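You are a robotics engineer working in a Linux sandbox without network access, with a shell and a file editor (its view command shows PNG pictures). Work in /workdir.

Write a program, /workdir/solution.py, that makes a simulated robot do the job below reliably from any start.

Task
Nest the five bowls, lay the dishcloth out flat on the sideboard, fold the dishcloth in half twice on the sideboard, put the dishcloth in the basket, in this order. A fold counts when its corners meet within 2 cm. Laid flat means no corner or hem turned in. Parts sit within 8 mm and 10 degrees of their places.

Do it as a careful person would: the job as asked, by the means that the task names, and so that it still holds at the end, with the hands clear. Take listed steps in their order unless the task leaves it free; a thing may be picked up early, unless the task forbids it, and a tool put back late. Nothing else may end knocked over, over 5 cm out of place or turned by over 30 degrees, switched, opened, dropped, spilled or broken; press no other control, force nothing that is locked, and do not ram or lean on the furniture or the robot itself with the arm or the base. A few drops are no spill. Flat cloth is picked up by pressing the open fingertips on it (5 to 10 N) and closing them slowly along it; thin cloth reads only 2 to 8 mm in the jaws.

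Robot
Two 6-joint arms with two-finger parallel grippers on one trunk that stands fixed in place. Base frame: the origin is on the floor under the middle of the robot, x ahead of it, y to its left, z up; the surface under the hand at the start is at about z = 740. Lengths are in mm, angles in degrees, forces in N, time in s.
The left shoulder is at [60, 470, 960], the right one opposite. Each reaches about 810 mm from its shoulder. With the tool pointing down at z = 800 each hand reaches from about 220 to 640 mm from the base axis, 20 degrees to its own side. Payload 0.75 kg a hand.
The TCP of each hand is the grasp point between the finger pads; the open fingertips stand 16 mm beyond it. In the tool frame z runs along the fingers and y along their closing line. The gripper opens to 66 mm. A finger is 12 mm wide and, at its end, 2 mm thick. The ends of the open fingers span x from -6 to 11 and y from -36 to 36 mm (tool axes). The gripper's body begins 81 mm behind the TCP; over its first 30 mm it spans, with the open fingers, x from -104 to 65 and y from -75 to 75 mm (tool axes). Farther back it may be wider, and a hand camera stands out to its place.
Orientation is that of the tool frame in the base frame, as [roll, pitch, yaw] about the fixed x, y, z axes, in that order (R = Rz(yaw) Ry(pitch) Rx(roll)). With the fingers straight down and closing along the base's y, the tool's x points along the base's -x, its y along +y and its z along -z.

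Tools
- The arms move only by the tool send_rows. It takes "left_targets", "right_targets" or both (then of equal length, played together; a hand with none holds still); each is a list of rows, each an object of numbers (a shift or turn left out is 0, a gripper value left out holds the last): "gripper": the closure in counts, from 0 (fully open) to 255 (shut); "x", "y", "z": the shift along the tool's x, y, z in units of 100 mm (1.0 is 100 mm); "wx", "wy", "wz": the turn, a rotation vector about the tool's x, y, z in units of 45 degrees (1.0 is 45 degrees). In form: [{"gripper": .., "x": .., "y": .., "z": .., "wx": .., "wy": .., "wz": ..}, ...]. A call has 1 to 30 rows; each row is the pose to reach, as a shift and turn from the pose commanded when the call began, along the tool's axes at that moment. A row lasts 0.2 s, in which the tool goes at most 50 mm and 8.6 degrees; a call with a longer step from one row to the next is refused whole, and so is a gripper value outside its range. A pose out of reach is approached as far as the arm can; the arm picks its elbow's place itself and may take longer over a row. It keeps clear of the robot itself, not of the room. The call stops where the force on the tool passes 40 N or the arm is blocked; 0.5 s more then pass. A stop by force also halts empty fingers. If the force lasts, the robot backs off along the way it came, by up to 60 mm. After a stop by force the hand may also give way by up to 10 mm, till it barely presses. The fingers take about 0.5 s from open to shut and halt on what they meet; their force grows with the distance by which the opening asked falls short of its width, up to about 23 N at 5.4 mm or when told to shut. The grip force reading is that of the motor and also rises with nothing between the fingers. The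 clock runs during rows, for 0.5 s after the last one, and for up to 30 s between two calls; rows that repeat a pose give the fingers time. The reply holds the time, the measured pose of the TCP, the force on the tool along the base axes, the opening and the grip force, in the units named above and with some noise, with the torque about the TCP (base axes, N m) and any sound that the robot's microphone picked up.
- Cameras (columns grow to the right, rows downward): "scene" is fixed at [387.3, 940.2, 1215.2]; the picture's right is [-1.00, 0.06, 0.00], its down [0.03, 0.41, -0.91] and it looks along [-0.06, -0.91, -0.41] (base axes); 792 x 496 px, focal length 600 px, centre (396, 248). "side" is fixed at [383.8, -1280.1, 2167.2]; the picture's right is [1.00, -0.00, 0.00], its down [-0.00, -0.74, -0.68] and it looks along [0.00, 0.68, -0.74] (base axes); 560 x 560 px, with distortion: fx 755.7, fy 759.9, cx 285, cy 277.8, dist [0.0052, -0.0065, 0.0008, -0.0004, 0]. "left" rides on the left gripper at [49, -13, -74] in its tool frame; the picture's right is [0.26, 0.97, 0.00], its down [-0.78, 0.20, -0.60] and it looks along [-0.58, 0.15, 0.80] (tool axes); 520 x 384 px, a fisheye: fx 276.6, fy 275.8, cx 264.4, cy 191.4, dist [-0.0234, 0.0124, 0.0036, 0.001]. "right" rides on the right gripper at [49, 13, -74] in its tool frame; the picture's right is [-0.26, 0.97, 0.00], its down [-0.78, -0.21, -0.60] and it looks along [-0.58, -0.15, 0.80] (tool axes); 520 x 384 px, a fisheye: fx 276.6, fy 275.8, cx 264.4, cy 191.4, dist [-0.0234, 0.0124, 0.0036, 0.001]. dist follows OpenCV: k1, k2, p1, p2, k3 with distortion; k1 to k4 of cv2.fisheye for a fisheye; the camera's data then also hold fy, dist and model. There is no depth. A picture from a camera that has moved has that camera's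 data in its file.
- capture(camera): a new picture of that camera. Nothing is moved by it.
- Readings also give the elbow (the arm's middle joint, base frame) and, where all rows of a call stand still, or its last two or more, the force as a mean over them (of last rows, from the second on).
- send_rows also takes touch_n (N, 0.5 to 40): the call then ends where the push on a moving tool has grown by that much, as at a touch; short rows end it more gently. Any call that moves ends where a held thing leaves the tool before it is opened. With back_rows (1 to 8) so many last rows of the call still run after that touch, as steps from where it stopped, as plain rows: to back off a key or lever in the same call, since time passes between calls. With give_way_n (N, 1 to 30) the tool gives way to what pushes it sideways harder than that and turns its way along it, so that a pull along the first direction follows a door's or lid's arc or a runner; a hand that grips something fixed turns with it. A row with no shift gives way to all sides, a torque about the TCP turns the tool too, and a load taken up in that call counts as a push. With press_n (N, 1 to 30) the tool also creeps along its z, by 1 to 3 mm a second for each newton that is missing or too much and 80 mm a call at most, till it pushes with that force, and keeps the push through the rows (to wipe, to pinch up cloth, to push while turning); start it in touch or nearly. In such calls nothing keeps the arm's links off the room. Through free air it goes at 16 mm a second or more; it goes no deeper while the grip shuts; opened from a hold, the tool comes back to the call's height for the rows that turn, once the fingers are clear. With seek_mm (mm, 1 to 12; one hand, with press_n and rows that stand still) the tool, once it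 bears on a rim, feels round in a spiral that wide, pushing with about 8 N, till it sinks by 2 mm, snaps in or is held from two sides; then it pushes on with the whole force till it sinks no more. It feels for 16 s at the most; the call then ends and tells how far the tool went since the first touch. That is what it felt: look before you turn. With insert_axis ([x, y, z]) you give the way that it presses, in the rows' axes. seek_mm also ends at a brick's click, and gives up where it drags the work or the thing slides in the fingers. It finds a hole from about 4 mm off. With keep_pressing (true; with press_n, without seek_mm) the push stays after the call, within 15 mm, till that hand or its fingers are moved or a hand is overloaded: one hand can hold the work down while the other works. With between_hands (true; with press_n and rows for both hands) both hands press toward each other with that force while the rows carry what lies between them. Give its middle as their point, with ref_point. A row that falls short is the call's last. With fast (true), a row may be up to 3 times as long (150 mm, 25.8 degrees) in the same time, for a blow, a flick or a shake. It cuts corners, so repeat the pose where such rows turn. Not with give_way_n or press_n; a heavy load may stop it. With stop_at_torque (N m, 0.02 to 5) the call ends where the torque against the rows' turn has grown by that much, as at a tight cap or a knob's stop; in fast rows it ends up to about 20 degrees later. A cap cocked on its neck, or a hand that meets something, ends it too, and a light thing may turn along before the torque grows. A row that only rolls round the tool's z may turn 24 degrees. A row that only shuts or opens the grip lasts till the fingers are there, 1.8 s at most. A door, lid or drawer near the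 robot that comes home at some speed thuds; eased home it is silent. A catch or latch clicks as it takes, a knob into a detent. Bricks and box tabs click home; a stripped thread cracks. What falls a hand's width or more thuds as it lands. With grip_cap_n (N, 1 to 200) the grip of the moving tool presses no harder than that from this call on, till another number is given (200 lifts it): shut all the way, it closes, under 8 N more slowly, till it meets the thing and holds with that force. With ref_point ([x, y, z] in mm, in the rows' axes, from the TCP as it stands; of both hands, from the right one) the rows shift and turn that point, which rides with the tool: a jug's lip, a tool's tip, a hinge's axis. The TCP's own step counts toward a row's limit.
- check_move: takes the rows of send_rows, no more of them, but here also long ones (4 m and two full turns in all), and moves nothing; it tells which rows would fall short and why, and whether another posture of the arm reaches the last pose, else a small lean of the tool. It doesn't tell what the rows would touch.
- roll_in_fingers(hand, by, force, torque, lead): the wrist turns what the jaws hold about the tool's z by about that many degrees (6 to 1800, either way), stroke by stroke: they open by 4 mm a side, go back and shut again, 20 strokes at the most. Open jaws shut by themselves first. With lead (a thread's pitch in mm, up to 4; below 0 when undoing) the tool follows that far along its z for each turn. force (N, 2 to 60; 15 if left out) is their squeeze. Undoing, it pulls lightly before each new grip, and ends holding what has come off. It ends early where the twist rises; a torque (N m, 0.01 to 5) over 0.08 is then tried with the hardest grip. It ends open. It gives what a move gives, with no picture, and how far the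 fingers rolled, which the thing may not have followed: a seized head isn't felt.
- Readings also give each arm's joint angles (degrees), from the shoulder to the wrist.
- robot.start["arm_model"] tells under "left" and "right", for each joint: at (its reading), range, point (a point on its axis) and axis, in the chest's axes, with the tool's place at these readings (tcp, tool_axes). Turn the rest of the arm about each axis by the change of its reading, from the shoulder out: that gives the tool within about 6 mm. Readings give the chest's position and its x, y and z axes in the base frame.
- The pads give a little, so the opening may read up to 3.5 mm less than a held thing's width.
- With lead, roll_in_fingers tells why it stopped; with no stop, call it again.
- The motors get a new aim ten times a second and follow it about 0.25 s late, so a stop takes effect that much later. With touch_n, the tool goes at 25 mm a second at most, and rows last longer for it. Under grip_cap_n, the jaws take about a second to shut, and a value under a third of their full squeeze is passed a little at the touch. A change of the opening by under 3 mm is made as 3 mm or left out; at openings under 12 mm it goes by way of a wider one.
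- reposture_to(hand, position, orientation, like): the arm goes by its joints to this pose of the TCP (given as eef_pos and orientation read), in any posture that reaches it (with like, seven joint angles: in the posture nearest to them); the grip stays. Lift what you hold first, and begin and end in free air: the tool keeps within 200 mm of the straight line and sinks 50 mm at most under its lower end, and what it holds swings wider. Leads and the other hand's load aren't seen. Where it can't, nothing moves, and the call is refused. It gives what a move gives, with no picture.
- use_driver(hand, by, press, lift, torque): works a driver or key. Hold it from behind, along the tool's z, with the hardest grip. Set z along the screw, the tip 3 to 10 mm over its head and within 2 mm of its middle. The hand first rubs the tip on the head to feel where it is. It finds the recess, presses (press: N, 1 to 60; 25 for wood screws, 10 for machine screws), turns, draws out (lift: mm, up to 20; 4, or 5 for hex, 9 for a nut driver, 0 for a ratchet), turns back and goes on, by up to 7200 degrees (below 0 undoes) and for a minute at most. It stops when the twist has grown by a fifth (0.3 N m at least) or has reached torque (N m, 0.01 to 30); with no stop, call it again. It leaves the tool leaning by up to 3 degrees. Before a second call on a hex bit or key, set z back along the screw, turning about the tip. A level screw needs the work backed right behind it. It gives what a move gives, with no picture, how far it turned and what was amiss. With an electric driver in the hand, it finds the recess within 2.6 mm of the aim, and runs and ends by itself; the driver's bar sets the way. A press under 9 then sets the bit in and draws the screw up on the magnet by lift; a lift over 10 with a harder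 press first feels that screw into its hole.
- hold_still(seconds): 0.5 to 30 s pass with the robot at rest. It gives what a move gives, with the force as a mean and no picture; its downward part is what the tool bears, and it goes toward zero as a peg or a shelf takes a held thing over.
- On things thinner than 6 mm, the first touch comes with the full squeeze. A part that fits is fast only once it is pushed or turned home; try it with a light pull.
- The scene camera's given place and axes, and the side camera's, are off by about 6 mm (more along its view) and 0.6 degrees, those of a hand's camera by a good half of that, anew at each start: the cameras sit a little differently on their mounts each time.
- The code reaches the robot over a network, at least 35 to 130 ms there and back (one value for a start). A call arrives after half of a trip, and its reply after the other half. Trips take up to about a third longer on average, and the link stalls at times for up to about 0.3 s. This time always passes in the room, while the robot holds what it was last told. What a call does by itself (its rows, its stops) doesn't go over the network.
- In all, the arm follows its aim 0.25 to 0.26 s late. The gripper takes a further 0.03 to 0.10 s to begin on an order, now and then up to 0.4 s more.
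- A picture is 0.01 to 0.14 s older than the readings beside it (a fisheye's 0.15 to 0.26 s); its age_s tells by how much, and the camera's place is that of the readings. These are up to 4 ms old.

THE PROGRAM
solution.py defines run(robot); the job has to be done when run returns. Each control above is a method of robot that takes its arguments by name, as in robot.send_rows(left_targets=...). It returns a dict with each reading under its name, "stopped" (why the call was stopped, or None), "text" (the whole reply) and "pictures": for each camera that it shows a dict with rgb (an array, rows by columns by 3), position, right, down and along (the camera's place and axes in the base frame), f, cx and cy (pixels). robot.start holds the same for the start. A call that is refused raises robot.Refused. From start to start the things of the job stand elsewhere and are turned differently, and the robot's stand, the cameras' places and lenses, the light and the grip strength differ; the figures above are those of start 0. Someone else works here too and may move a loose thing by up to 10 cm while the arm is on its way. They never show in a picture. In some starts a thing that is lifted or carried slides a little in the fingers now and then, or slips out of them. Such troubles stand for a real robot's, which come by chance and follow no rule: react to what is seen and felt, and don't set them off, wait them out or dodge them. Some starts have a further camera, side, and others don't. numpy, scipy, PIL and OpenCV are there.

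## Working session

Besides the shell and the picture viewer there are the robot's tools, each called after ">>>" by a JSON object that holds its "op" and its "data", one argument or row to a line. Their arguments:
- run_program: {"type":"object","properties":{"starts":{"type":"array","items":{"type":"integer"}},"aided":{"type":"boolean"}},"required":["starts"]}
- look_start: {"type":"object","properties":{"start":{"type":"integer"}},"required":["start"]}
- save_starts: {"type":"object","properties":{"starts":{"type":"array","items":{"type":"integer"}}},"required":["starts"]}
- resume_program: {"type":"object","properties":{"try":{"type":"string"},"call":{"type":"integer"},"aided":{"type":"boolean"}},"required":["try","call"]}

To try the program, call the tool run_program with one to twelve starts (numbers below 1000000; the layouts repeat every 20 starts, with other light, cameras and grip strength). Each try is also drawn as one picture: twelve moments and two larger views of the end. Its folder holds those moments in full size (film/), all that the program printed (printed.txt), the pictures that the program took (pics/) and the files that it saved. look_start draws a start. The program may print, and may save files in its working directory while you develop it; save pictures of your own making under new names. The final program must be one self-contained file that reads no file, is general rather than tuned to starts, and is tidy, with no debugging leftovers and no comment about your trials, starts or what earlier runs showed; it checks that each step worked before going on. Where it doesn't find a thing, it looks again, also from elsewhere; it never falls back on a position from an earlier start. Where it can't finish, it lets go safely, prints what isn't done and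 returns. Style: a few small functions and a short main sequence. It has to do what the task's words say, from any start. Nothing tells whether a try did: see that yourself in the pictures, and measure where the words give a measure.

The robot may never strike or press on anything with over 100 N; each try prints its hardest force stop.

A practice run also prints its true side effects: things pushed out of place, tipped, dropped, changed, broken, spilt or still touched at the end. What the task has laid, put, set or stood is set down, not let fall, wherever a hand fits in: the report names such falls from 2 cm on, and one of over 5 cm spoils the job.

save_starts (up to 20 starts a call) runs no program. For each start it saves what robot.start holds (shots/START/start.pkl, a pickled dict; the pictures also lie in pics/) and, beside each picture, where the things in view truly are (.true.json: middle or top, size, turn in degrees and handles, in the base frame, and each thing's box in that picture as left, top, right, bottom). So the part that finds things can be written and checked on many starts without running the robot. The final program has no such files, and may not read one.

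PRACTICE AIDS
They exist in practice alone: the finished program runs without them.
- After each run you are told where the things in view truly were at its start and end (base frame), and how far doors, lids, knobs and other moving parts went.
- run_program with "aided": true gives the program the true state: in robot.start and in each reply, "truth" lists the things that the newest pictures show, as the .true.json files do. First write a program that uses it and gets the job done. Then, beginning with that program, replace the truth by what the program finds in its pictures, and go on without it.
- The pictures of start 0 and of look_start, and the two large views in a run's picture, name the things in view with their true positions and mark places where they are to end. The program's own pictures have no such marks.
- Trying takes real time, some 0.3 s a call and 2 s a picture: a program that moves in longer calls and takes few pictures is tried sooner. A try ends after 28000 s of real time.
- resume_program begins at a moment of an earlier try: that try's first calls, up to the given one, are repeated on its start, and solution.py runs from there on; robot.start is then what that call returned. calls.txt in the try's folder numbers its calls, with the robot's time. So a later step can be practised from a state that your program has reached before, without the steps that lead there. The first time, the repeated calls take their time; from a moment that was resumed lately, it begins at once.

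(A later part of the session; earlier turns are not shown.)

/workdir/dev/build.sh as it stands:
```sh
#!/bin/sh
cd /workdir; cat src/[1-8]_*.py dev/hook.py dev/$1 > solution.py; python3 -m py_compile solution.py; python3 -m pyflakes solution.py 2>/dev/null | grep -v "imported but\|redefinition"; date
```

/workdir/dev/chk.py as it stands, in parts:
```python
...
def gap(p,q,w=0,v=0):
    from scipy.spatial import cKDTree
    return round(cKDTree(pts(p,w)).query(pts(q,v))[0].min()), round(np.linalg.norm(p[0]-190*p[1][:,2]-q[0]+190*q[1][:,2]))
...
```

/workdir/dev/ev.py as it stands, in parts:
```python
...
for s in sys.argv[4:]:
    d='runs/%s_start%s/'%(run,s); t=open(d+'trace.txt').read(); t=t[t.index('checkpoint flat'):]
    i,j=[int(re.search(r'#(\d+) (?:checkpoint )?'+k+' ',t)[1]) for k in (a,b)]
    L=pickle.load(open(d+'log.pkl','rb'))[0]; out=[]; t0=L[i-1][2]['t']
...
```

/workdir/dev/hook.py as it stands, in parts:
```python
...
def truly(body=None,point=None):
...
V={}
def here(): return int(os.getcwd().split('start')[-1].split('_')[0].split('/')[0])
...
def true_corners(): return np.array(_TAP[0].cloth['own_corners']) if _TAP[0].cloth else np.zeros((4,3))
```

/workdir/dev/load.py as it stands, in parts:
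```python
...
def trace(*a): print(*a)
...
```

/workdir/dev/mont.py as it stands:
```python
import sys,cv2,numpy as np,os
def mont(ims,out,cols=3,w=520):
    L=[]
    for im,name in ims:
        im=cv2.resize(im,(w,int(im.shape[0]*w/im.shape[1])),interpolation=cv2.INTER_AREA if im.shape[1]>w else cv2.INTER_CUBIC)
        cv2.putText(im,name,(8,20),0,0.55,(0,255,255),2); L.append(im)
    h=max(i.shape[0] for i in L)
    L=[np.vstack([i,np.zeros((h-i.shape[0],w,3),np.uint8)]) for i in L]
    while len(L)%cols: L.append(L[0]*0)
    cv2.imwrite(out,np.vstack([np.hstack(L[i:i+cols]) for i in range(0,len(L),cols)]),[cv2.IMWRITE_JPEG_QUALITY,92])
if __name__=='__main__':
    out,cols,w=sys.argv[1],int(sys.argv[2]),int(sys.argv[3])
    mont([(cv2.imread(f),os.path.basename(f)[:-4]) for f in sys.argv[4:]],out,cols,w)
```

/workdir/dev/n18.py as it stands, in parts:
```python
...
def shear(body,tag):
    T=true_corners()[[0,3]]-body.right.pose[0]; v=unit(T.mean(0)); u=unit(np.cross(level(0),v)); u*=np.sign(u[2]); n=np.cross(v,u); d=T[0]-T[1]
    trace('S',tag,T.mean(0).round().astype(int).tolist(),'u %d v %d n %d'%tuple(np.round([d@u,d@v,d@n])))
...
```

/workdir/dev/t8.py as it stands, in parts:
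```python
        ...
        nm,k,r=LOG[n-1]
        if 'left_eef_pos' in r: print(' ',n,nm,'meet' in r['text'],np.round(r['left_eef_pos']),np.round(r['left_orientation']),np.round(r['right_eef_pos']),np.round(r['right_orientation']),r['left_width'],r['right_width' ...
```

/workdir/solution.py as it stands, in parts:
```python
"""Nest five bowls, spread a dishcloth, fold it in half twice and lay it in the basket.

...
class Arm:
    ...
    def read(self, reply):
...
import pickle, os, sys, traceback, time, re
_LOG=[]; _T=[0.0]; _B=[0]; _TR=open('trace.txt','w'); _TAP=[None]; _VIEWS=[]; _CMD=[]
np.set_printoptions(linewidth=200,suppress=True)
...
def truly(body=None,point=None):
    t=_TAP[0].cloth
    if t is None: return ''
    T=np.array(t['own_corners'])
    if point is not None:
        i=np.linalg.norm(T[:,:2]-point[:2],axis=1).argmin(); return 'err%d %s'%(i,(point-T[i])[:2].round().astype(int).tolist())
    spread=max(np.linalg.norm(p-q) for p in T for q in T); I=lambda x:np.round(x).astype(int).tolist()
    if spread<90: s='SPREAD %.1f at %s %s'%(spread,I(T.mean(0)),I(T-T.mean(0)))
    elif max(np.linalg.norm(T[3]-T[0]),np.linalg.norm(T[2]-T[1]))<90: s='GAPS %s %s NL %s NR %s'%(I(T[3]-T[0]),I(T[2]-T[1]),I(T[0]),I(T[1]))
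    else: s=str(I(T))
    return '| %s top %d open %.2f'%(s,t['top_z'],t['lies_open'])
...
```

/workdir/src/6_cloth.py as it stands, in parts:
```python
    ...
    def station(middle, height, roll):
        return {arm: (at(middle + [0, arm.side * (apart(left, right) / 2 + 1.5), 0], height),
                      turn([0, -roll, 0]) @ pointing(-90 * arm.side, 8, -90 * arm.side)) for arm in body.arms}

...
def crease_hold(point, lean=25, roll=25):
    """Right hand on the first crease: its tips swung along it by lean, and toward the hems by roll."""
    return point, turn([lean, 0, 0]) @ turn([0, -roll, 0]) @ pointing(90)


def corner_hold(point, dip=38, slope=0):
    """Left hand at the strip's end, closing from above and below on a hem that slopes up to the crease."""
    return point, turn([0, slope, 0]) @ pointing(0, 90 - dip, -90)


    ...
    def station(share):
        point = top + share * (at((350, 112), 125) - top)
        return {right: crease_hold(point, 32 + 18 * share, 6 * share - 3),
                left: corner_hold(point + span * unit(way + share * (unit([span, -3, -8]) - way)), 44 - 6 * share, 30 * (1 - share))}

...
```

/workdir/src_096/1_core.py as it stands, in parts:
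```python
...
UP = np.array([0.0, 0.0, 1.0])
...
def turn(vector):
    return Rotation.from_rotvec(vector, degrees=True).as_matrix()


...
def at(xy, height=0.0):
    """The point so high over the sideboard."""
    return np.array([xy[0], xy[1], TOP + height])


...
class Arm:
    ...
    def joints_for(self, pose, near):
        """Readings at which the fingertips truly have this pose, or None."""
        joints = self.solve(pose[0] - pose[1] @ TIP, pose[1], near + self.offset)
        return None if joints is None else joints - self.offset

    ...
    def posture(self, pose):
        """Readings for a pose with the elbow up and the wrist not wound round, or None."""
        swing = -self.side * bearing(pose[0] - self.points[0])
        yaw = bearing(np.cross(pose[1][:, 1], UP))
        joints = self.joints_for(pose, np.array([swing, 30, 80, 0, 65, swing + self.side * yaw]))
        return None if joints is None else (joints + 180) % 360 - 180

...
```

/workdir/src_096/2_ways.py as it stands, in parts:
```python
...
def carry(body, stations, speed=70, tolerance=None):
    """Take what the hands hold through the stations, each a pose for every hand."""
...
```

View /workdir/v/a.jpg

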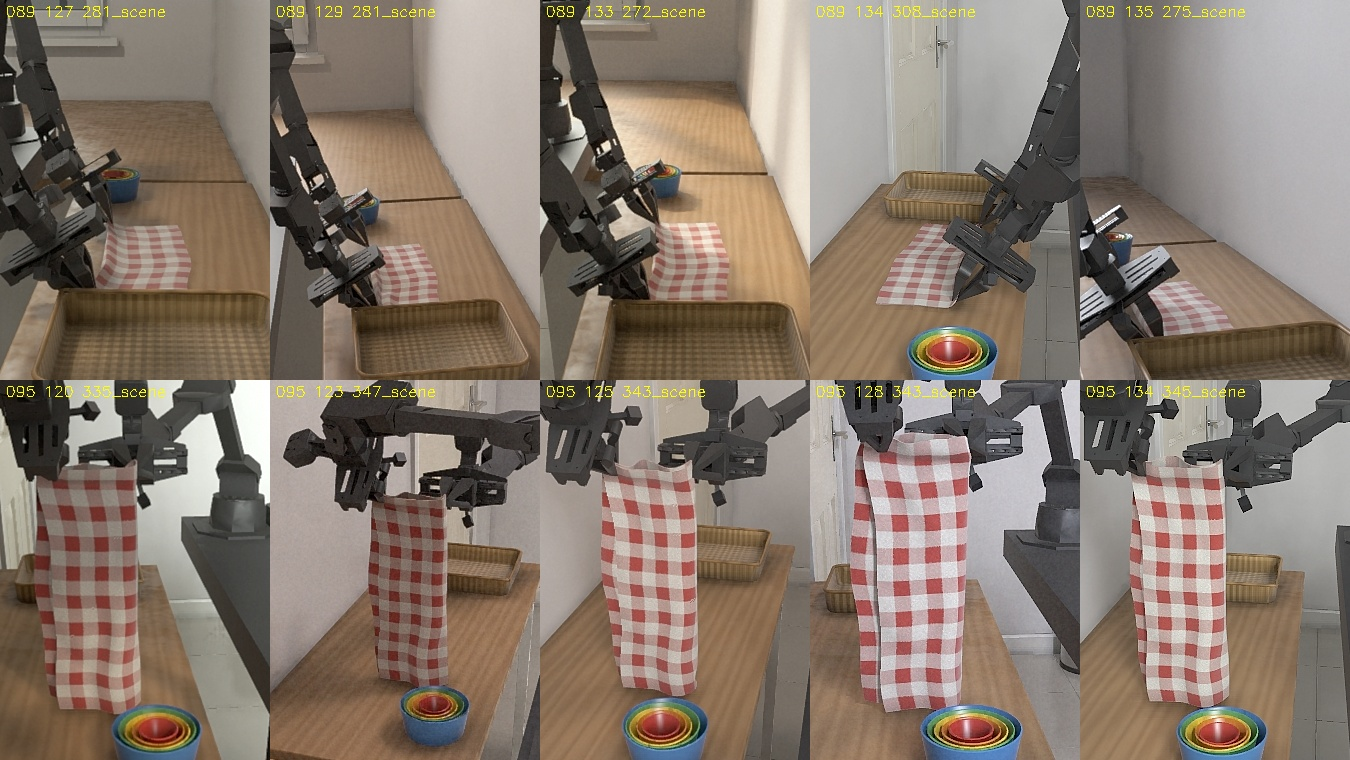

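```bash
cd /workdir; cat > dev/ev2.py <<'E'
# ev2.py run from to starts : R tip displacement, NL displacement and corner gap per call
import sys,re,pickle,numpy as np
run,a,b=sys.argv[1:4]
for s in sys.argv[4:]:
    d='runs/%s_start%s/'%(run,s); t=open(d+'trace.txt').read(); t=t[t.index('checkpoint flat'):]
    i,j=[int(re.search(r'#(\d+) (?:checkpoint )?'+k+' ',t)[1]) for k in (a,b)]
    L=pickle.load(open(d+'log.pkl','rb'))[0]; out=[]; R0=None; last=None
    for n,k,r in L[i-1:j]:
        c=next((x for x in r.get('truth',[]) if x['name']=='dishcloth'),None)
        if c is None or n=='capture': continue
        T=np.array(c['own_corners']); g=T[3]-T[0]; R=np.array(r['right_eef_pos'])
        if R0 is None: R0,N0=R,T[0]
        o='R%d,%d,%d'%tuple(((R-R0)/3).round()*3),'N%d,%d,%d g%d,%d,%d'%(*(T[0]-N0).round(),*g.round())
        if o[1]!=last: out.append(' '.join(o))
        last=o[1]
    print(s,' | '.join(out))
E
python3 dev/ev2.py 097 scooped in 128 129 131 134 136; python3 dev/ev2.py 096 scooped raised 123 129;  python3 dev/ev2.py 089 scooped in 127 128 134; python3 dev/ev2.py 090 scooped in 137 143 144; grep -A3 "carry(body, \[{right: crease_hold(at(spot" runs/089_start127/solution.py | head -8
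```

```text
128 R0,0,0 N0,0,0 g-5,-3,2 | R9,-12,15 N-2,0,0 g-6,-2,2 | R18,-18,30 N-5,1,0 g-6,-3,2 | R33,-24,57 N-8,2,0 g-4,-4,2 | R45,-30,72 N-11,2,0 g-2,-5,4 | R57,-36,84 N-11,2,4 g-2,-5,4 | R57,-36,84 N-11,2,5 g-1,-5,3 | R57,-33,90 N-10,3,7 g0,-5,2 | R57,-33,93 N-12,4,8 g1,-6,2 | R57,-33,93 N-13,5,9 g0,-5,2 | R57,-33,93 N-14,6,9 g1,-6,2 | R57,-33,96 N-15,6,9 g1,-5,2 | R60,-33,96 N-15,7,9 g1,-6,2 | R60,-33,96 N-13,7,11 g0,-6,2 | R60,-33,96 N-14,7,11 g1,-6,2 | R48,-27,84 N-11,7,12 g-1,-6,0 | R36,-18,69 N-10,7,12 g-1,-5,0 | R36,-18,69 N-4,3,19 g-2,-5,-1 | R36,-18,69 N-5,3,19 g-2,-5,0 | R36,-18,69 N1,-2,35 g-3,-5,1
129 R0,0,0 N0,0,0 g-3,-1,2 | R6,-12,15 N-1,0,0 g-4,-1,2 | R18,-18,36 N-3,0,0 g-4,-1,2 | R30,-24,60 N-7,2,0 g-3,-2,2 | R45,-33,72 N-9,2,0 g-3,-3,3 | R57,-36,90 N-9,2,1 g-3,-3,5 | R54,-33,96 N-12,4,3 g-1,-4,5 | R54,-33,96 N-13,4,4 g0,-4,4 | R54,-33,96 N-14,5,4 g0,-4,4 | R54,-30,99 N-15,5,4 g0,-4,4 | R54,-30,99 N-16,6,4 g1,-4,4 | R54,-30,99 N-16,6,4 g1,-4,5 | R54,-30,99 N-16,6,5 g1,-4,4 | R45,-27,87 N-12,7,7 g-1,-4,3 | R33,-21,69 N-10,7,6 g-1,-5,3 | R33,-18,69 N0,1,13 g-3,-3,2 | R33,-18,69 N-1,0,12 g-3,-3,2 | R30,-18,69 N-1,1,11 g-3,-3,2 | R30,-18,69 N8,-3,26 g-3,-3,5
131 R0,0,0 N0,0,0 g-4,0,2 | R6,-12,21 N-5,0,0 g-4,1,2 | R18,-15,39 N-6,0,0 g-4,1,2 | R30,-21,63 N-9,2,0 g-3,-1,2 | R39,-30,72 N-11,1,0 g-4,0,2 | R51,-33,87 N-12,1,2 g-2,-1,5 | R51,-33,87 N-11,1,3 g-3,-1,4 | R51,-33,96 N-15,3,7 g0,-1,4 | R51,-30,96 N-16,5,7 g0,-2,5 | R51,-30,99 N-17,5,8 g1,-2,4 | R51,-30,99 N-18,6,8 g0,-2,4 | R51,-30,99 N-19,7,9 g1,-3,4 | R51,-30,102 N-21,7,8 g2,-2,4 | R51,-30,102 N-21,7,9 g1,-2,4 | R54,-30,102 N-18,7,11 g0,-2,4 | R54,-30,102 N-19,8,11 g1,-3,4 | R54,-30,102 N-15,7,14 g-1,-2,2 | R54,-30,102 N-20,8,12 g2,-3,3 | R54,-30,102 N-17,8,13 g1,-3,4 | R42,-24,96 N-15,9,18 g-1,-2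,2 | R30,-18,75 N-13,9,17 g-2,-3,1 | R30,-18,75 N-3,3,22 g-1,-4,2 | R30,-15,75 N-5,4,21 g-1,-3,1 | R30,-15,75 N2,-1,35 g-1,-3,3
134 R0,0,0 N0,0,0 g0,-3,2 | R6,-6,21 N-1,0,0 g-2,-2,2 | R27,-15,72 N-6,2,0 g-1,-2,2 | R39,-24,81 N-7,3,0 g-2,-3,3 | R51,-27,96 N-7,3,2 g0,-4,3 | R51,-27,96 N-7,3,2 g0,-4,4 | R51,-27,99 N-6,2,6 g0,-3,3 | R54,-30,105 N-5,2,7 g0,-3,3 | R51,-27,105 N-5,2,10 g0,-4,2 | R48,-30,99 N-8,3,6 g0,-4,2 | R48,-30,99 N-8,3,6 g1,-4,3 | R48,-30,99 N-8,3,7 g1,-4,2 | R42,-21,96 N-10,4,5 g2,-4,3 | R27,-15,75 N-8,4,3 g1,-4,3 | R27,-15,75 N-3,0,10 g0,-3,0 | R27,-15,75 N4,-5,27 g-1,-5,2
136 R0,0,0 N0,0,0 g-3,2,1 | R6,-6,18 N-1,0,0 g-5,1,2 | R18,-9,42 N-1,0,0 g-6,1,2 | R33,-12,72 N-3,1,0 g-6,1,1 | R45,-21,84 N-5,1,0 g-6,0,3 | R54,-27,99 N-7,1,2 g-5,0,4 | R54,-24,105 N-9,4,3 g-3,-2,6 | R57,-21,111 N-12,8,4 g-2,-2,6 | R54,-24,105 N-13,7,4 g-3,-2,5 | R54,-24,108 N-13,8,5 g-4,-3,5 | R54,-24,108 N-14,8,5 g-3,-3,5 | R45,-18,99 N-11,8,5 g-3,-3,5 | R33,-9,81 N-9,8,4 g-4,-3,6 | R33,-9,81 N0,3,10 g-4,-2,5 | R33,-9,81 N9,-3,28 g-5,-1,5
123 R0,0,0 N0,0,0 g-5,0,2 | R3,-9,15 N-2,0,0 g-5,0,2 | R15,-15,33 N-3,0,0 g-6,0,2 | R30,-21,63 N-7,2,0 g-4,-1,2 | R39,-27,69 N-9,2,0 g-5,-2,2 | R51,-33,84 N-9,2,1 g-4,-3,5 | R57,-39,105 N-42,-3,0 g5,-7,4 | R57,-39,105 N-39,-2,2 g4,-7,3 | R60,-39,114 N-59,-6,4 g10,-7,2 | R60,-39,114 N-62,-6,4 g10,-7,2
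129 R0,0,0 N0,0,0 g-5,-3,2 | R9,-9,18 N-2,0,0 g-5,-3,2 | R21,-15,36 N-4,0,0 g-6,-2,2 | R33,-21,63 N-8,2,0 g-4,-3,3 | R45,-27,78 N-10,2,0 g-3,-4,4 | R57,-33,90 N-12,2,6 g-1,-5,3 | R63,-42,111 N-58,-14,3 g17,-1,1 | R63,-42,111 N-52,-9,5 g13,-5,0 | R63,-42,117 N-57,-9,11 g10,-6,-1
127 R0,0,0 N0,0,0 g-4,0,2 | R3,-6,12 N0,-1,0 g-4,1,2 | R24,-18,72 N-10,5,0 g-3,0,3 | R45,-42,129 N-80,0,27 g10,-3,-1 | R48,-60,171 N-86,1,82 g11,-3,-2 | R48,-75,171 N-105,-18,84 g14,-1,-3 | R48,-75,171 N-106,-19,84 g14,-1,-3 | R48,-75,174 N-98,-12,88 g13,-3,-3 | R45,-72,177 N-101,-14,90 g13,-2,-3 | R45,-75,174 N-108,-19,86 g13,0,-3 | R45,-75,174 N-105,-16,87 g14,-1,-3 | R45,-75,174 N-97,-17,87 g3,-7,-3
128 R0,0,0 N0,0,0 g-5,1,2 | R30,-24,63 N-17,6,0 g-2,-1,3 | R51,-48,123 N-47,14,41 g5,-4,-2 | R54,-69,162 N-88,1,87 g11,-4,-7 | R54,-81,159 N-102,-10,89 g14,-7,-10 | R54,-81,159 N-103,-11,89 g14,-6,-10 | R57,-81,168 N-98,-11,97 g15,-6,-10 | R54,-81,168 N-106,-14,95 g15,-5,-11 | R54,-81,168 N-102,-12,96 g15,-6,-10 | R54,-81,171 N-101,-13,99 g14,-6,-10 | R54,-81,171 N-101,-12,100 g15,-7,-10 | R54,-81,171 N-100,-12,101 g14,-6,-11 | R57,-81,174 N-100,-12,101 g14,-6,-10 | R57,-81,174 N-100,-12,102 g15,-6,-11 | R57,-81,174 N-100,-12,102 g15,-6,-10 | R57,-81,174 N-99,-12,103 g14,-6,-11 | R57,-81,174 N-95,-15,103 g2,-10,-10
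134 R0,0,0 N0,0,0 g2,1,2 | R3,-6,12 N-1,0,0 g-1,1,2 | R30,-18,75 N-3,2,0 g-1,1,2 | R54,-45,138 N-36,13,30 g7,-2,1 | R60,-66,177 N-77,4,73 g10,2,-1 | R60,-81,177 N-95,-15,70 g10,5,1 | R60,-81,177 N-97,-18,70 g11,7,1 | R57,-81,183 N-94,-14,77 g11,5,0 | R57,-81,186 N-93,-12,81 g11,4,-1 | R60,-81,186 N-92,-12,82 g11,4,0 | R60,-81,186 N-91,-11,83 g11,3,0 | R60,-81,186 N-90,-11,84 g10,4,-1 | R60,-81,189 N-90,-10,84 g11,3,0 | R60,-81,189 N-79,-6,86 g3,-1,-2
137 R0,0,0 N0,0,0 g-2,0,2 | R9,-9,12 N-1,0,0 g-2,-1,2 | R39,-24,69 N-6,3,0 g-2,-1,3 | R63,-51,126 N-72,1,27 g11,-3,0 | R66,-75,162 N-90,-11,78 g12,0,-1 | R66,-90,162 N-100,-23,80 g11,-3,-2 | R66,-90,162 N-100,-23,80 g12,-3,-2 | R66,-90,165 N-100,-22,85 g12,-3,-3 | R66,-87,168 N-96,-19,88 g12,-3,-2 | R63,-84,195 N-113,-20,119 g12,-2,-3 | R57,-81,237 N-128,-26,163 g15,-1,-4 | R54,-81,276 N-129,-22,202 g16,0,-5 | R51,-78,315 N-119,-1,248 g18,-4,-8 | R45,-72,357 N-127,2,288 g20,-4,-8 | R45,-75,357 N-132,10,315 g23,-1,-13 | R45,-72,360 N-127,10,298 g26,-12,-17 | R45,-72,363 N-105,21,301 g16,-20,-19 | R45,-72,363 N-101,23,302 g3,-23,-20
143 R0,0,0 N0,0,0 g-5,0,2 | R6,-9,12 N0,0,0 g-5,1,2 | R30,-21,69 N-18,8,0 g-1,-3,3 | R51,-45,129 N-46,17,43 g6,-5,-3 | R57,-66,168 N-100,3,89 g12,-5,-9 | R54,-81,168 N-108,-5,93 g14,-10,-13 | R54,-81,168 N-105,-4,93 g13,-10,-13 | R54,-78,171 N-104,-3,97 g14,-10,-13 | R51,-78,201 N-109,2,130 g13,-10,-14 | R48,-75,243 N-123,9,181 g13,-13,-19 | R42,-72,279 N-114,22,225 g4,-18,-22 | R39,-69,318 N-113,29,268 g7,-19,-25 | R33,-66,360 N-124,32,310 g6,-19,-26 | R33,-66,363 N-175,-17,326 g28,12,-26 | R33,-66,363 N-154,9,308 g30,-4,-24 | R33,-66,363 N-150,11,307 g30,-5,-23 | R33,-66,363 N-150,11,307 g31,-5,-23 | R33,-66,363 N-151,10,307 g27,-10,-25 | R33,-66,363 N-153,8,307 g28,-10,-25 | R33,-66,363 N-153,9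,308 g28,-8,-25 | R33,-66,363 N-133,21,314 g3,-20,-29
144 R0,0,0 N0,0,0 g-2,-1,2 | R6,-12,9 N-1,0,0 g-1,-1,2 | R27,-27,60 N-6,2,0 g0,-1,2 | R42,-48,117 N-62,6,31 g8,-5,-4 | R45,-69,156 N-78,0,82 g11,-2,-5 | R45,-81,153 N-101,-14,82 g23,2,-3 | R45,-81,156 N-99,-13,82 g18,-1,-4 | R42,-81,159 N-94,-10,87 g13,-3,-5 | R36,-78,162 N-66,4,109 g10,-1,-7 | R48,-81,165 N-106,-22,83 g7,-9,-6 | R42,-78,162 N-80,5,98 g7,-11,-12 | R39,-69,171 N-63,7,101 g5,-8,-6 | R48,-81,159 N-98,-2,98 g11,-6,-11 | R45,-78,159 N-81,4,97 g8,-9,-11 | R51,-84,159 N-117,-17,95 g14,-2,-11 | R39,-72,168 N-44,2,100 g1,-9,-10 | R42,-78,165 N-84,3,102 g8,-9,-12 | R78,-78,162 N-38,5,101 g8,-10,-12 | R12,-78,162 N-122,0,95 g10,-9,-11 | R42,-81,165 N-84,4,102 g6,-9,-11 | R42,-108,162 N-91,-25,101 g7,-9,-11 | R42,-78,168 N-83,5,106 g6,-12,-14 | R45,-78,168 N-92,3,106 g10,-11,-13 | R45,-78,168 N-92,3,106 g11,-10,-13 | R45,-78,168 N-91,4,106 g10,-11,-13 | R45,-78,168 N-91,4,106 g10,-11,-14 | R45,-78,168 N-88,4,104 g4,-12,-12
    carry(body, [{right: crease_hold(at(spot + [x, y, 0], height), lean, roll)} for x, y, height, lean, roll in (
        (5, -2, 30, 28, 15), (25, -12, 90, 38, 0), (45, -35, 150, 50, -3), (50, -55, 190, 60, 0),
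        (50, -68, 188, 60, 0))], speed=60, tolerance=1.5)
```

```bash
cd /workdir
cat > dev/n24.py <<'E'
def vary(robot):
    k=here()
    V.update(way=k%4,entry=48,shots=('mid','turn'),deep=20,low=4,lean=45,open=40,back=30)
    trace('V',dict(way=V['way']))
def ways(span):
    def st(y,height,lean=95,dip=48,dx=0,heading=0,dz=8,slope=0):
        spin,point=turn(heading*UP),at((350+span+dx,y),height)
        return (point+spin@[-np.sqrt(span**2+64-dz**2),3,dz],spin@crease_hold(point,lean,3)[1]),(point,spin@corner_hold(point,dip,slope)[1])
    end=[st(-60,195,85,42),st(-80,143,80,38)]
    return [[st(118,210,70,42,10),st(135,290,85,45,30),st(195,336,95,48,40),st(160,318,95,48,10),st(120,306,95,48,-25),st(80,296,95,48,-45),st(25,270,92,46,-20),st(-25,235,90,44)]+end,
     [st(118,210,70,42),st(145,290,85,45,0,20),st(215,336,95,48,0,40),st(150,316,95,48,0,40),st(90,300,95,48,0,40),st(40,292,95,48,0,15),st(10,270,92,46),st(-25,235,90,44)]+end,
     [st(118,210,70,42),st(135,290,90,50,0,0,-5,10),st(195,356,110,62,-15,0,-25,20),st(125,330,110,62,-15,0,-25,20),st(70,310,108,58,-15,0,-25,20),st(30,292,102,50,-10,0,-12,12),st(5,268,95,46,0,0,2,5),st(-25,235,90,44)]+end,
     [st(118,210,70,42,10),st(135,290,85,45,30),st(180,330,95,48,45),st(160,312,95,48,-30),st(110,302,95,48,-50),st(60,292,95,48,-40),st(20,268,92,46,-15),st(-25,235,90,44)]+end]
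def flip(body,station):
    span=station(0,0,0)[body.left][0][0]-350
    for i,(r,l) in enumerate(ways(span)[V['way']]):
        carry(body,[{body.right:r,body.left:l}],speed=80 if i<3 else 70)
        T=true_corners()
        if 1<i<8: trace('mid' if i==4 else 'way',(T[2]-T[1]).round().astype(int).tolist(),(T[1]-[0,0,740]).round().astype(int).tolist(),truly())
E
sh dev/build.sh n24.py; cat > dev/t20.py <<'E'
from chk import *
for S in ways(103):
    for a,i in ((R,0),(L,1)):
        j=a.posture(S[0][i]); o=[]
        for s in S:
            j=a.joints_for(s[i],j)
            if j is None: o.append('X'); break
            o.append((int(j[2]),int(j[3]),int(j[4]),int(j[5])))
        print(o)
    print([gap(*s)[0] for s in S])
E
cat dev/load.py; cd dev; python3 t20.py
```

```text
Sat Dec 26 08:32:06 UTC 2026
import glob,pickle,json,sys,time
for f in sorted(glob.glob('/workdir/src/[1-6]_*.py')): exec(compile(open(f).read(),f,'exec'))
np.set_printoptions(linewidth=200,suppress=True)
from geo import truth,start
from mont import mont
def trace(*a): print(*a)
class Fake:
    def __init__(s,st): s.start=stTraceback (most recent call last):
  File "/workdir/dev/t20.py", line 2, in <module>
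    for S in ways(103):
             ^^^^
NameError: name 'ways' is not defined
```

```bash
cd /workdir/dev; sed -i '1a exec(open("n24.py").read())' t20.py; python3 t20.py
```

```text
[(82, 97, 31, -115), (76, 112, 37, -123), (53, 115, 35, -119), (74, 128, 40, -135), (91, 136, 46, -146), (104, 139, 51, -151), (111, 132, 57, -150), (117, 126, 63, -152), (122, 121, 64, -154), (124, 119, 64, -159)]
[(89, 56, 55, 0), (74, 46, 68, 13), (67, 43, 80, 15), (76, 42, 72, 16), (82, 42, 65, 19), (83, 41, 60, 23), (72, 42, 57, 25), (61, 43, 55, 26), (58, 46, 50, 24), (59, 56, 43, 13)]
[71, 73, 73, 73, 73, 73, 73, 73, 73, 73]
[(84, 99, 30, -117), (69, 95, 60, -112), 'X']
[(92, 56, 54, -1), (95, 42, 47, 29), (99, 24, 47, 57), (95, 18, 41, 68), (89, 11, 39, 78), (74, 32, 52, 44), (63, 41, 60, 27), (61, 43, 55, 26), (58, 46, 50, 24), (59, 56, 43, 13)]
[71, 73, 73, 73, 73, 73, 73, 73, 73, 73]
[(84, 99, 30, -117), (84, 128, 42, -139), (66, 148, 50, -150), (87, 148, 63, -155), (100, 145, 70, -157), (109, 139, 68, -155), (112, 131, 63, -151), (117, 126, 63, -152), (122, 121, 64, -154), (124, 119, 64, -159)]
[(92, 56, 54, -1), (71, 43, 77, 23), (49, 37, 107, 37), (41, 37, 103, 43), (38, 40, 96, 46), (52, 41, 77, 38), (58, 42, 65, 31), (61, 43, 55, 26), (58, 46, 50, 24), (59, 56, 43, 13)]
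[71, 85, 92, 92, 92, 87, 83, 73, 73, 73]
[(82, 97, 31, -115), (76, 112, 37, -123), (58, 117, 37, -123), (81, 136, 40, -144), (97, 140, 47, -151), (107, 138, 54, -151), (111, 131, 57, -150), (117, 126, 63, -152), (122, 121, 64, -154), (124, 119, 64, -159)]
[(89, 56, 55, 0), (74, 46, 68, 13), (65, 42, 79, 16), (87, 43, 68, 15), (87, 42, 62, 20), (79, 40, 60, 25), (70, 42, 58, 25), (61, 43, 55, 26), (58, 46, 50, 24), (59, 56, 43, 13)]
[71, 73, 73, 73, 73, 73, 73, 73, 73, 73]
```

```bash
cd /workdir; python3 - <<'E'
s=open('dev/n24.py').read()
s=s.replace("st(145,290,85,45,0,20),st(215,336,95,48,0,40),st(150,316,95,48,0,40),st(90,300,95,48,0,40),st(40,292,95,48,0,15),st(10,270,92,46)","st(135,290,85,45,-35,15),st(178,336,95,48,-60,33),st(125,316,95,48,-50,35),st(75,302,95,48,-40,35),st(30,292,95,48,-20,15),st(0,270,92,46)")
open('dev/n24.py','w').write(s)
E
sh dev/build.sh n24.py; cd dev; python3 t20.py | sed -n 4,6p
```

```text
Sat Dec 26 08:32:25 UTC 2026
[(84, 99, 30, -117), (83, 104, 52, -121), (60, 100, 72, -109), (72, 100, 80, -116), (81, 98, 86, -121), (103, 113, 71, -136), (112, 127, 60, -148), (117, 126, 63, -152), (122, 121, 64, -154), (124, 119, 64, -159)]
[(92, 56, 54, -1), (99, 44, 48, 26), (105, 24, 46, 58), (100, 17, 40, 69), (93, 13, 38, 76), (76, 31, 49, 46), (61, 40, 60, 29), (61, 43, 55, 26), (58, 46, 50, 24), (59, 56, 43, 13)]
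[71, 73, 73, 73, 73, 73, 73, 73, 73, 73]
```

>>> {"op": "run_program", "data": {
  "starts": [140,141,142,143,144,145,146,147,148,149,150,151],
  "aided": true
}}

```text
start 140: the program ran to its end; ended at 518 s after 365 calls; force stops 0; side effects: none; picture: runs/098_start140/film.png
truly, at the start (base frame, mm): blue prep bowl middle [337.0, 271.0, 765.0], turned -92.0 degrees; green prep bowl middle [542.0, 370.0, 763.0], turned -90.0 degrees; yellow prep bowl middle [436.0, 351.0, 761.0], turned -90.0 degrees; orange prep bowl middle [562.0, 136.0, 759.0], turned -85.0 degrees; red prep bowl middle [501.0, 243.0, 757.0], turned -108.0 degrees; dishcloth middle [417.0, -28.0, 753.0], its own corners [[337.0, 77.0, 741.0], [332.0, -116.0, 741.0], [520.0, -131.0, 751.0], [513.0, 60.0, 741.0]], 40% lying open; sideboard top [448.0, -30.0, 740.0], turned 90.0 degrees; cloth basket top [440.0, -355.0, 744.0], turned -90.0 degrees; basket middle [440.0, -355.0, 762.0], turned -90.0 degrees
truly, at the end (base frame, mm): blue prep bowl middle [331.0, 329.0, 765.0], turned -87.0 degrees; green prep bowl middle [332.0, 329.0, 767.0], turned -66.0 degrees; yellow prep bowl middle [332.0, 333.0, 769.0], turned -82.0 degrees; orange prep bowl middle [331.0, 332.0, 771.0], turned -166.0 degrees; red prep bowl middle [328.0, 329.0, 773.0], turned -129.0 degrees; dishcloth middle [434.0, -363.0, 751.0], its own corners [[507.0, -277.0, 745.0], [491.0, -278.0, 746.0], [500.0, -291.0, 745.0], [504.0, -282.0, 749.0]], 26% lying open; sideboard top [448.0, -30.0, 740.0], turned 90.0 degrees; cloth basket top [440.0, -355.0, 744.0], turned -90.0 degrees; basket middle [440.0, -355.0, 762.0], turned -90.0 degrees

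start 141: the program ran to its end; ended at 474 s after 334 calls; force stops 0; side effects: none; picture: runs/098_start141/film.png
truly, at the start (base frame, mm): blue prep bowl middle [338.0, 221.0, 765.0], turned -95.0 degrees; green prep bowl middle [567.0, 344.0, 763.0], turned -90.0 degrees; yellow prep bowl middle [382.0, 354.0, 761.0], turned -108.0 degrees; orange prep bowl middle [534.0, 141.0, 759.0], turned -122.0 degrees; red prep bowl middle [515.0, 241.0, 757.0], turned -86.0 degrees; dishcloth middle [417.0, -28.0, 753.0], its own corners [[337.0, 77.0, 741.0], [332.0, -116.0, 741.0], [520.0, -131.0, 751.0], [513.0, 60.0, 741.0]], 40% lying open; sideboard top [448.0, -30.0, 740.0], turned 90.0 degrees; cloth basket top [440.0, -355.0, 744.0], turned -90.0 degrees
truly, at the end (base frame, mm): blue prep bowl middle [338.0, 323.0, 765.0], turned -94.0 degrees; green prep bowl middle [340.0, 323.0, 767.0], turned -61.0 degrees; yellow prep bowl middle [340.0, 327.0, 769.0], turned -106.0 degrees; orange prep bowl middle [339.0, 328.0, 771.0], turned -177.0 degrees; red prep bowl middle [338.0, 325.0, 773.0], turned -133.0 degrees; dishcloth middle [391.0, 20.0, 749.0], its own corners [[450.0, 124.0, 741.0], [410.0, 101.0, 741.0], [443.0, 88.0, 741.0], [454.0, 121.0, 742.0]], 29% lying open; sideboard top [448.0, -30.0, 740.0], turned 90.0 degrees; cloth basket top [440.0, -355.0, 744.0], turned -90.0 degrees; basket middle [440.0, -355.0, 762.0], turned -90.0 degrees
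Not done: an arm was stopped on its way.

start 142: the program ran to its end; ended at 513 s after 357 calls; force stops 0; side effects: none; picture: runs/098_start142/film.png
truly, at the start (base frame, mm): blue prep bowl middle [339.0, 320.0, 765.0], turned -74.0 degrees; green prep bowl middle [574.0, 368.0, 763.0], turned -90.0 degrees; yellow prep bowl middle [465.0, 355.0, 761.0], turned -100.0 degrees; orange prep bowl middle [436.0, 149.0, 759.0], turned -88.0 degrees; red prep bowl middle [561.0, 210.0, 757.0], turned -98.0 degrees; dishcloth middle [417.0, -28.0, 753.0], its own corners [[337.0, 77.0, 741.0], [332.0, -116.0, 741.0], [520.0, -131.0, 751.0], [513.0, 60.0, 741.0]], 40% lying open; sideboard top [448.0, -30.0, 740.0], turned 90.0 degrees; cloth basket top [440.0, -355.0, 744.0], turned -90.0 degrees; basket middle [440.0, -355.0, 762.0], turned -90.0 degrees
truly, at the end (base frame, mm): blue prep bowl middle [339.0, 320.0, 765.0], turned -74.0 degrees; green prep bowl middle [338.0, 317.0, 767.0], turned -165.0 degrees; yellow prep bowl middle [337.0, 320.0, 769.0], turned -102.0 degrees; orange prep bowl middle [336.0, 322.0, 771.0], turned -89.0 degrees; red prep bowl middle [336.0, 322.0, 773.0], turned 174.0 degrees; dishcloth middle [430.0, -364.0, 749.0], its own corners [[493.0, -268.0, 745.0], [489.0, -294.0, 747.0], [520.0, -306.0, 745.0], [482.0, -272.0, 749.0]], 29% lying open; sideboard top [448.0, -30.0, 740.0], turned 90.0 degrees; cloth basket top [440.0, -355.0, 744.0], turned -90.0 degrees; basket middle [440.0, -355.0, 762.0], turned -90.0 degrees

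start 143: the program ran to its end; ended at 522 s after 351 calls; force stops 0; side effects: none; picture: runs/098_start143/film.png
truly, at the start (base frame, mm): blue prep bowl middle [333.0, 288.0, 765.0], turned -99.0 degrees; green prep bowl middle [557.0, 373.0, 763.0], turned -90.0 degrees; yellow prep bowl middle [449.0, 369.0, 761.0], turned -96.0 degrees; orange prep bowl middle [462.0, 164.0, 759.0], turned -93.0 degrees; red prep bowl middle [545.0, 149.0, 757.0], turned -103.0 degrees; dishcloth middle [417.0, -28.0, 753.0], its own corners [[337.0, 77.0, 741.0], [332.0, -116.0, 741.0], [520.0, -131.0, 751.0], [513.0, 60.0, 741.0]], 40% lying open; sideboard top [448.0, -30.0, 740.0], turned 90.0 degrees; cloth basket top [440.0, -355.0, 744.0], turned -90.0 degrees; basket middle [440.0, -355.0, 762.0], turned -90.0 degrees
truly, at the end (base frame, mm): blue prep bowl middle [332.0, 319.0, 765.0], turned -100.0 degrees; green prep bowl middle [333.0, 319.0, 767.0], turned -62.0 degrees; yellow prep bowl middle [334.0, 322.0, 769.0], turned -99.0 degrees; orange prep bowl middle [336.0, 322.0, 771.0], turned -105.0 degrees; red prep bowl middle [333.0, 320.0, 773.0], turned -178.0 degrees; dishcloth middle [431.0, -375.0, 750.0], its own corners [[498.0, -289.0, 747.0], [486.0, -293.0, 747.0], [500.0, -296.0, 745.0], [498.0, -290.0, 751.0]], 25% lying open; sideboard top [448.0, -30.0, 740.0], turned 90.0 degrees; cloth basket top [440.0, -355.0, 744.0], turned -90.0 degrees; basket middle [440.0, -355.0, 762.0], turned -90.0 degrees

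start 144: the program ran to its end; ended at 534 s after 358 calls; force stops 0; side effects: none; picture: runs/098_start144/film.png
truly, at the start (base frame, mm): blue prep bowl middle [356.0, 196.0, 765.0], turned -73.0 degrees; green prep bowl middle [559.0, 363.0, 763.0], turned -86.0 degrees; yellow prep bowl middle [376.0, 356.0, 761.0], turned -78.0 degrees; orange prep bowl middle [485.0, 147.0, 759.0], turned -86.0 degrees; red prep bowl middle [547.0, 260.0, 757.0], turned -86.0 degrees; dishcloth middle [417.0, -28.0, 753.0], its own corners [[337.0, 77.0, 741.0], [332.0, -116.0, 741.0], [520.0, -131.0, 751.0], [513.0, 60.0, 741.0]], 40% lying open; sideboard top [448.0, -30.0, 740.0], turned 90.0 degrees; cloth basket top [440.0, -355.0, 744.0], turned -90.0 degrees; basket middle [440.0, -355.0, 762.0], turned -90.0 degrees
truly, at the end (base frame, mm): blue prep bowl middle [357.0, 318.0, 765.0], turned -76.0 degrees; green prep bowl middle [358.0, 318.0, 767.0], turned -74.0 degrees; yellow prep bowl middle [357.0, 322.0, 769.0], turned -86.0 degrees; orange prep bowl middle [357.0, 318.0, 771.0], turned -102.0 degrees; red prep bowl middle [359.0, 322.0, 773.0], turned -82.0 degrees; dishcloth middle [436.0, -376.0, 751.0], its own corners [[503.0, -311.0, 745.0], [469.0, -280.0, 747.0], [498.0, -287.0, 745.0], [508.0, -306.0, 747.0]], 29% lying open; sideboard top [448.0, -30.0, 740.0], turned 90.0 degrees; cloth basket top [440.0, -355.0, 744.0], turned -90.0 degrees; basket middle [440.0, -355.0, 762.0], turned -90.0 degrees

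start 145: the program ran to its end; ended at 480 s after 336 calls; force stops 0; side effects: none; picture: runs/098_start145/film.png
truly, at the start (base frame, mm): blue prep bowl middle [349.0, 220.0, 765.0], turned -79.0 degrees; green prep bowl middle [564.0, 353.0, 763.0], turned -88.0 degrees; yellow prep bowl middle [439.0, 371.0, 761.0], turned -97.0 degrees; orange prep bowl middle [465.0, 184.0, 759.0], turned -82.0 degrees; red prep bowl middle [554.0, 176.0, 757.0], turned -100.0 degrees; dishcloth middle [417.0, -28.0, 753.0], its own corners [[337.0, 77.0, 741.0], [332.0, -116.0, 741.0], [520.0, -131.0, 751.0], [513.0, 60.0, 741.0]], 40% lying open; sideboard top [448.0, -30.0, 740.0], turned 90.0 degrees; cloth basket top [440.0, -355.0, 744.0], turned -90.0 degrees; basket middle [440.0, -355.0, 762.0], turned -90.0 degrees
truly, at the end (base frame, mm): blue prep bowl middle [350.0, 320.0, 765.0], turned -80.0 degrees; green prep bowl middle [351.0, 322.0, 767.0], turned -73.0 degrees; yellow prep bowl middle [352.0, 326.0, 769.0], turned -98.0 degrees; orange prep bowl middle [351.0, 328.0, 771.0], turned -74.0 degrees; red prep bowl middle [353.0, 326.0, 773.0], turned -153.0 degrees; dishcloth middle [371.0, 8.0, 748.0], its own corners [[427.0, 113.0, 741.0], [370.0, 94.0, 741.0], [441.0, 68.0, 741.0], [428.0, 104.0, 755.0]], 30% lying open; sideboard top [448.0, -30.0, 740.0], turned 90.0 degrees; cloth basket top [440.0, -355.0, 744.0], turned -90.0 degrees; basket middle [440.0, -355.0, 762.0], turned -90.0 degrees
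Not done: a fold did not come out even.

start 146: the program ran to its end; ended at 483 s after 347 calls; force stops 0; side effects: none; picture: runs/098_start146/film.png
truly, at the start (base frame, mm): blue prep bowl middle [333.0, 319.0, 765.0], turned -86.0 degrees; green prep bowl middle [570.0, 343.0, 763.0], turned -83.0 degrees; yellow prep bowl middle [452.0, 373.0, 761.0], turned -89.0 degrees; orange prep bowl middle [452.0, 210.0, 759.0], turned -85.0 degrees; red prep bowl middle [587.0, 139.0, 757.0], turned -119.0 degrees; dishcloth middle [417.0, -28.0, 753.0], its own corners [[337.0, 77.0, 741.0], [332.0, -116.0, 741.0], [520.0, -131.0, 751.0], [513.0, 60.0, 741.0]], 40% lying open; sideboard top [448.0, -30.0, 740.0], turned 90.0 degrees; cloth basket top [440.0, -355.0, 744.0], turned -90.0 degrees; basket middle [440.0, -355.0, 762.0], turned -90.0 degrees
truly, at the end (base frame, mm): blue prep bowl middle [333.0, 319.0, 765.0], turned -86.0 degrees; green prep bowl middle [332.0, 317.0, 767.0], turned -53.0 degrees; yellow prep bowl middle [332.0, 321.0, 769.0], turned -91.0 degrees; orange prep bowl middle [329.0, 323.0, 771.0], turned -80.0 degrees; red prep bowl middle [333.0, 324.0, 773.0], turned -173.0 degrees; dishcloth middle [404.0, 4.0, 750.0], its own corners [[454.0, 88.0, 750.0], [475.0, 75.0, 742.0], [475.0, 65.0, 741.0], [454.0, 84.0, 755.0]], 26% lying open; sideboard top [448.0, -30.0, 740.0], turned 90.0 degrees; cloth basket top [440.0, -355.0, 744.0], turned -90.0 degrees; basket middle [440.0, -355.0, 762.0], turned -90.0 degrees
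Not done: the fingers did not catch the dishcloth.

start 147: the program ran to its end; ended at 515 s after 369 calls; force stops 0; side effects: none; picture: runs/098_start147/film.png
truly, at the start (base frame, mm): blue prep bowl middle [338.0, 272.0, 765.0], turned -76.0 degrees; green prep bowl middle [545.0, 360.0, 763.0], turned -85.0 degrees; yellow prep bowl middle [373.0, 383.0, 761.0], turned -89.0 degrees; orange prep bowl middle [482.0, 211.0, 759.0], turned -81.0 degrees; red prep bowl middle [570.0, 263.0, 757.0], turned -101.0 degrees; dishcloth middle [417.0, -27.0, 753.0], its own corners [[337.0, 77.0, 741.0], [332.0, -116.0, 741.0], [520.0, -131.0, 751.0], [513.0, 61.0, 741.0]], 40% lying open; sideboard top [448.0, -30.0, 740.0], turned 90.0 degrees; cloth basket top [440.0, -355.0, 744.0], turned -90.0 degrees
truly, at the end (base frame, mm): blue prep bowl middle [338.0, 319.0, 765.0], turned -78.0 degrees; green prep bowl middle [338.0, 323.0, 767.0], turned -72.0 degrees; yellow prep bowl middle [338.0, 321.0, 769.0], turned -89.0 degrees; orange prep bowl middle [337.0, 319.0, 771.0], turned -82.0 degrees; red prep bowl middle [337.0, 321.0, 773.0], turned -45.0 degrees; dishcloth middle [429.0, -371.0, 750.0], its own corners [[494.0, -277.0, 745.0], [466.0, -281.0, 747.0], [501.0, -291.0, 745.0], [492.0, -284.0, 748.0]], 28% lying open; sideboard top [448.0, -30.0, 740.0], turned 90.0 degrees; cloth basket top [440.0, -355.0, 744.0], turned -90.0 degrees; basket middle [440.0, -355.0, 762.0], turned -90.0 degrees

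start 148: the program ran to its end; ended at 505 s after 341 calls; force stops 0; side effects: none; picture: runs/098_start148/film.png
truly, at the start (base frame, mm): blue prep bowl middle [350.0, 206.0, 765.0], turned -69.0 degrees; green prep bowl middle [558.0, 355.0, 763.0], turned -92.0 degrees; yellow prep bowl middle [393.0, 367.0, 761.0], turned -106.0 degrees; orange prep bowl middle [503.0, 128.0, 759.0], turned -60.0 degrees; red prep bowl middle [480.0, 223.0, 757.0], turned -98.0 degrees; dishcloth middle [417.0, -28.0, 753.0], its own corners [[337.0, 77.0, 741.0], [332.0, -116.0, 741.0], [520.0, -131.0, 751.0], [513.0, 60.0, 741.0]], 40% lying open; sideboard top [448.0, -30.0, 740.0], turned 90.0 degrees; cloth basket top [440.0, -355.0, 744.0], turned -90.0 degrees; basket middle [440.0, -355.0, 762.0], turned -90.0 degrees
truly, at the end (base frame, mm): blue prep bowl middle [349.0, 319.0, 765.0], turned -67.0 degrees; green prep bowl middle [350.0, 319.0, 767.0], turned -29.0 degrees; yellow prep bowl middle [350.0, 323.0, 769.0], turned -104.0 degrees; orange prep bowl middle [350.0, 323.0, 771.0], turned -101.0 degrees; red prep bowl middle [350.0, 323.0, 773.0], turned -91.0 degrees; dishcloth middle [372.0, 29.0, 749.0], its own corners [[356.0, 78.0, 750.0], [262.0, 111.0, 741.0], [498.0, 118.0, 741.0], [465.0, 126.0, 746.0]], 42% lying open; sideboard top [448.0, -30.0, 740.0], turned 90.0 degrees; cloth basket top [440.0, -355.0, 744.0], turned -90.0 degrees; basket middle [440.0, -355.0, 762.0], turned -90.0 degrees
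Not done: a fold did not come out even.

start 149: the program ran to its end; ended at 564 s after 393 calls; force stops 0; side effects: none; picture: runs/098_start149/film.png
truly, at the start (base frame, mm): blue prep bowl middle [341.0, 278.0, 765.0], turned -96.0 degrees; green prep bowl middle [551.0, 367.0, 763.0], turned -95.0 degrees; yellow prep bowl middle [439.0, 359.0, 761.0], turned -89.0 degrees; orange prep bowl middle [472.0, 264.0, 759.0], turned -90.0 degrees; red prep bowl middle [559.0, 148.0, 757.0], turned -79.0 degrees; dishcloth middle [417.0, -28.0, 753.0], its own corners [[337.0, 77.0, 741.0], [332.0, -116.0, 741.0], [520.0, -131.0, 751.0], [513.0, 60.0, 741.0]], 40% lying open; sideboard top [448.0, -30.0, 740.0], turned 90.0 degrees; cloth basket top [440.0, -355.0, 744.0], turned -90.0 degrees; basket middle [440.0, -355.0, 762.0], turned -90.0 degrees
truly, at the end (base frame, mm): blue prep bowl middle [340.0, 316.0, 765.0], turned -95.0 degrees; green prep bowl middle [342.0, 315.0, 767.0], turned -63.0 degrees; yellow prep bowl middle [340.0, 311.0, 769.0], turned -84.0 degrees; orange prep bowl middle [342.0, 315.0, 771.0], turned -81.0 degrees; red prep bowl middle [340.0, 312.0, 773.0], turned -167.0 degrees; dishcloth middle [433.0, -374.0, 750.0], its own corners [[505.0, -285.0, 746.0], [474.0, -284.0, 747.0], [498.0, -289.0, 745.0], [508.0, -299.0, 748.0]], 28% lying open; sideboard top [448.0, -30.0, 740.0], turned 90.0 degrees; cloth basket top [440.0, -355.0, 744.0], turned -90.0 degrees; basket middle [440.0, -355.0, 762.0], turned -90.0 degrees

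start 150: the program ran to its end; ended at 505 s after 355 calls; force stops 0; side effects: none; picture: runs/098_start150/film.png
truly, at the start (base frame, mm): blue prep bowl middle [324.0, 262.0, 765.0], turned -92.0 degrees; green prep bowl middle [546.0, 371.0, 763.0], turned -88.0 degrees; yellow prep bowl middle [426.0, 379.0, 761.0], turned -89.0 degrees; orange prep bowl middle [589.0, 123.0, 759.0], turned -88.0 degrees; red prep bowl middle [532.0, 273.0, 757.0], turned -73.0 degrees; dishcloth middle [417.0, -28.0, 753.0], its own corners [[337.0, 77.0, 741.0], [332.0, -116.0, 741.0], [520.0, -131.0, 751.0], [513.0, 60.0, 741.0]], 40% lying open; sideboard top [448.0, -30.0, 740.0], turned 90.0 degrees; cloth basket top [440.0, -355.0, 744.0], turned -90.0 degrees
truly, at the end (base frame, mm): blue prep bowl middle [324.0, 318.0, 765.0], turned -93.0 degrees; green prep bowl middle [324.0, 323.0, 767.0], turned -55.0 degrees; yellow prep bowl middle [323.0, 324.0, 769.0], turned -89.0 degrees; orange prep bowl middle [325.0, 322.0, 771.0], turned -142.0 degrees; red prep bowl middle [326.0, 326.0, 773.0], turned -56.0 degrees; dishcloth middle [434.0, -359.0, 749.0], its own corners [[500.0, -253.0, 755.0], [474.0, -286.0, 747.0], [498.0, -283.0, 745.0], [507.0, -278.0, 748.0]], 29% lying open; sideboard top [448.0, -30.0, 740.0], turned 90.0 degrees; cloth basket top [440.0, -355.0, 744.0], turned -90.0 degrees; basket middle [440.0, -355.0, 762.0], turned -90.0 degrees

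start 151: the program ran to its end; ended at 523 s after 344 calls; force stops 0; side effects: none; picture: runs/098_start151/film.png
truly, at the start (base frame, mm): blue prep bowl middle [356.0, 245.0, 765.0], turned -89.0 degrees; green prep bowl middle [555.0, 349.0, 763.0], turned -82.0 degrees; yellow prep bowl middle [326.0, 363.0, 761.0], turned -91.0 degrees; orange prep bowl middle [484.0, 244.0, 759.0], turned -91.0 degrees; red prep bowl middle [562.0, 166.0, 757.0], turned -91.0 degrees; dishcloth middle [417.0, -27.0, 753.0], its own corners [[337.0, 77.0, 741.0], [332.0, -116.0, 741.0], [520.0, -131.0, 751.0], [513.0, 61.0, 741.0]], 40% lying open; sideboard top [448.0, -30.0, 740.0], turned 90.0 degrees; cloth basket top [440.0, -355.0, 744.0], turned -90.0 degrees; basket middle [440.0, -355.0, 762.0], turned -90.0 degrees
truly, at the end (base frame, mm): blue prep bowl middle [357.0, 319.0, 765.0], turned -89.0 degrees; green prep bowl middle [357.0, 318.0, 767.0], turned -69.0 degrees; yellow prep bowl middle [357.0, 322.0, 769.0], turned -91.0 degrees; orange prep bowl middle [358.0, 322.0, 771.0], turned -90.0 degrees; red prep bowl middle [360.0, 319.0, 773.0], turned -167.0 degrees; dishcloth middle [430.0, -347.0, 749.0], its own corners [[487.0, -252.0, 757.0], [488.0, -260.0, 748.0], [492.0, -253.0, 748.0], [497.0, -280.0, 750.0]], 29% lying open; sideboard top [448.0, -30.0, 740.0], turned 90.0 degrees; cloth basket top [440.0, -355.0, 744.0], turned -90.0 degrees; basket middle [440.0, -355.0, 762.0], turned -90.0 degrees
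```

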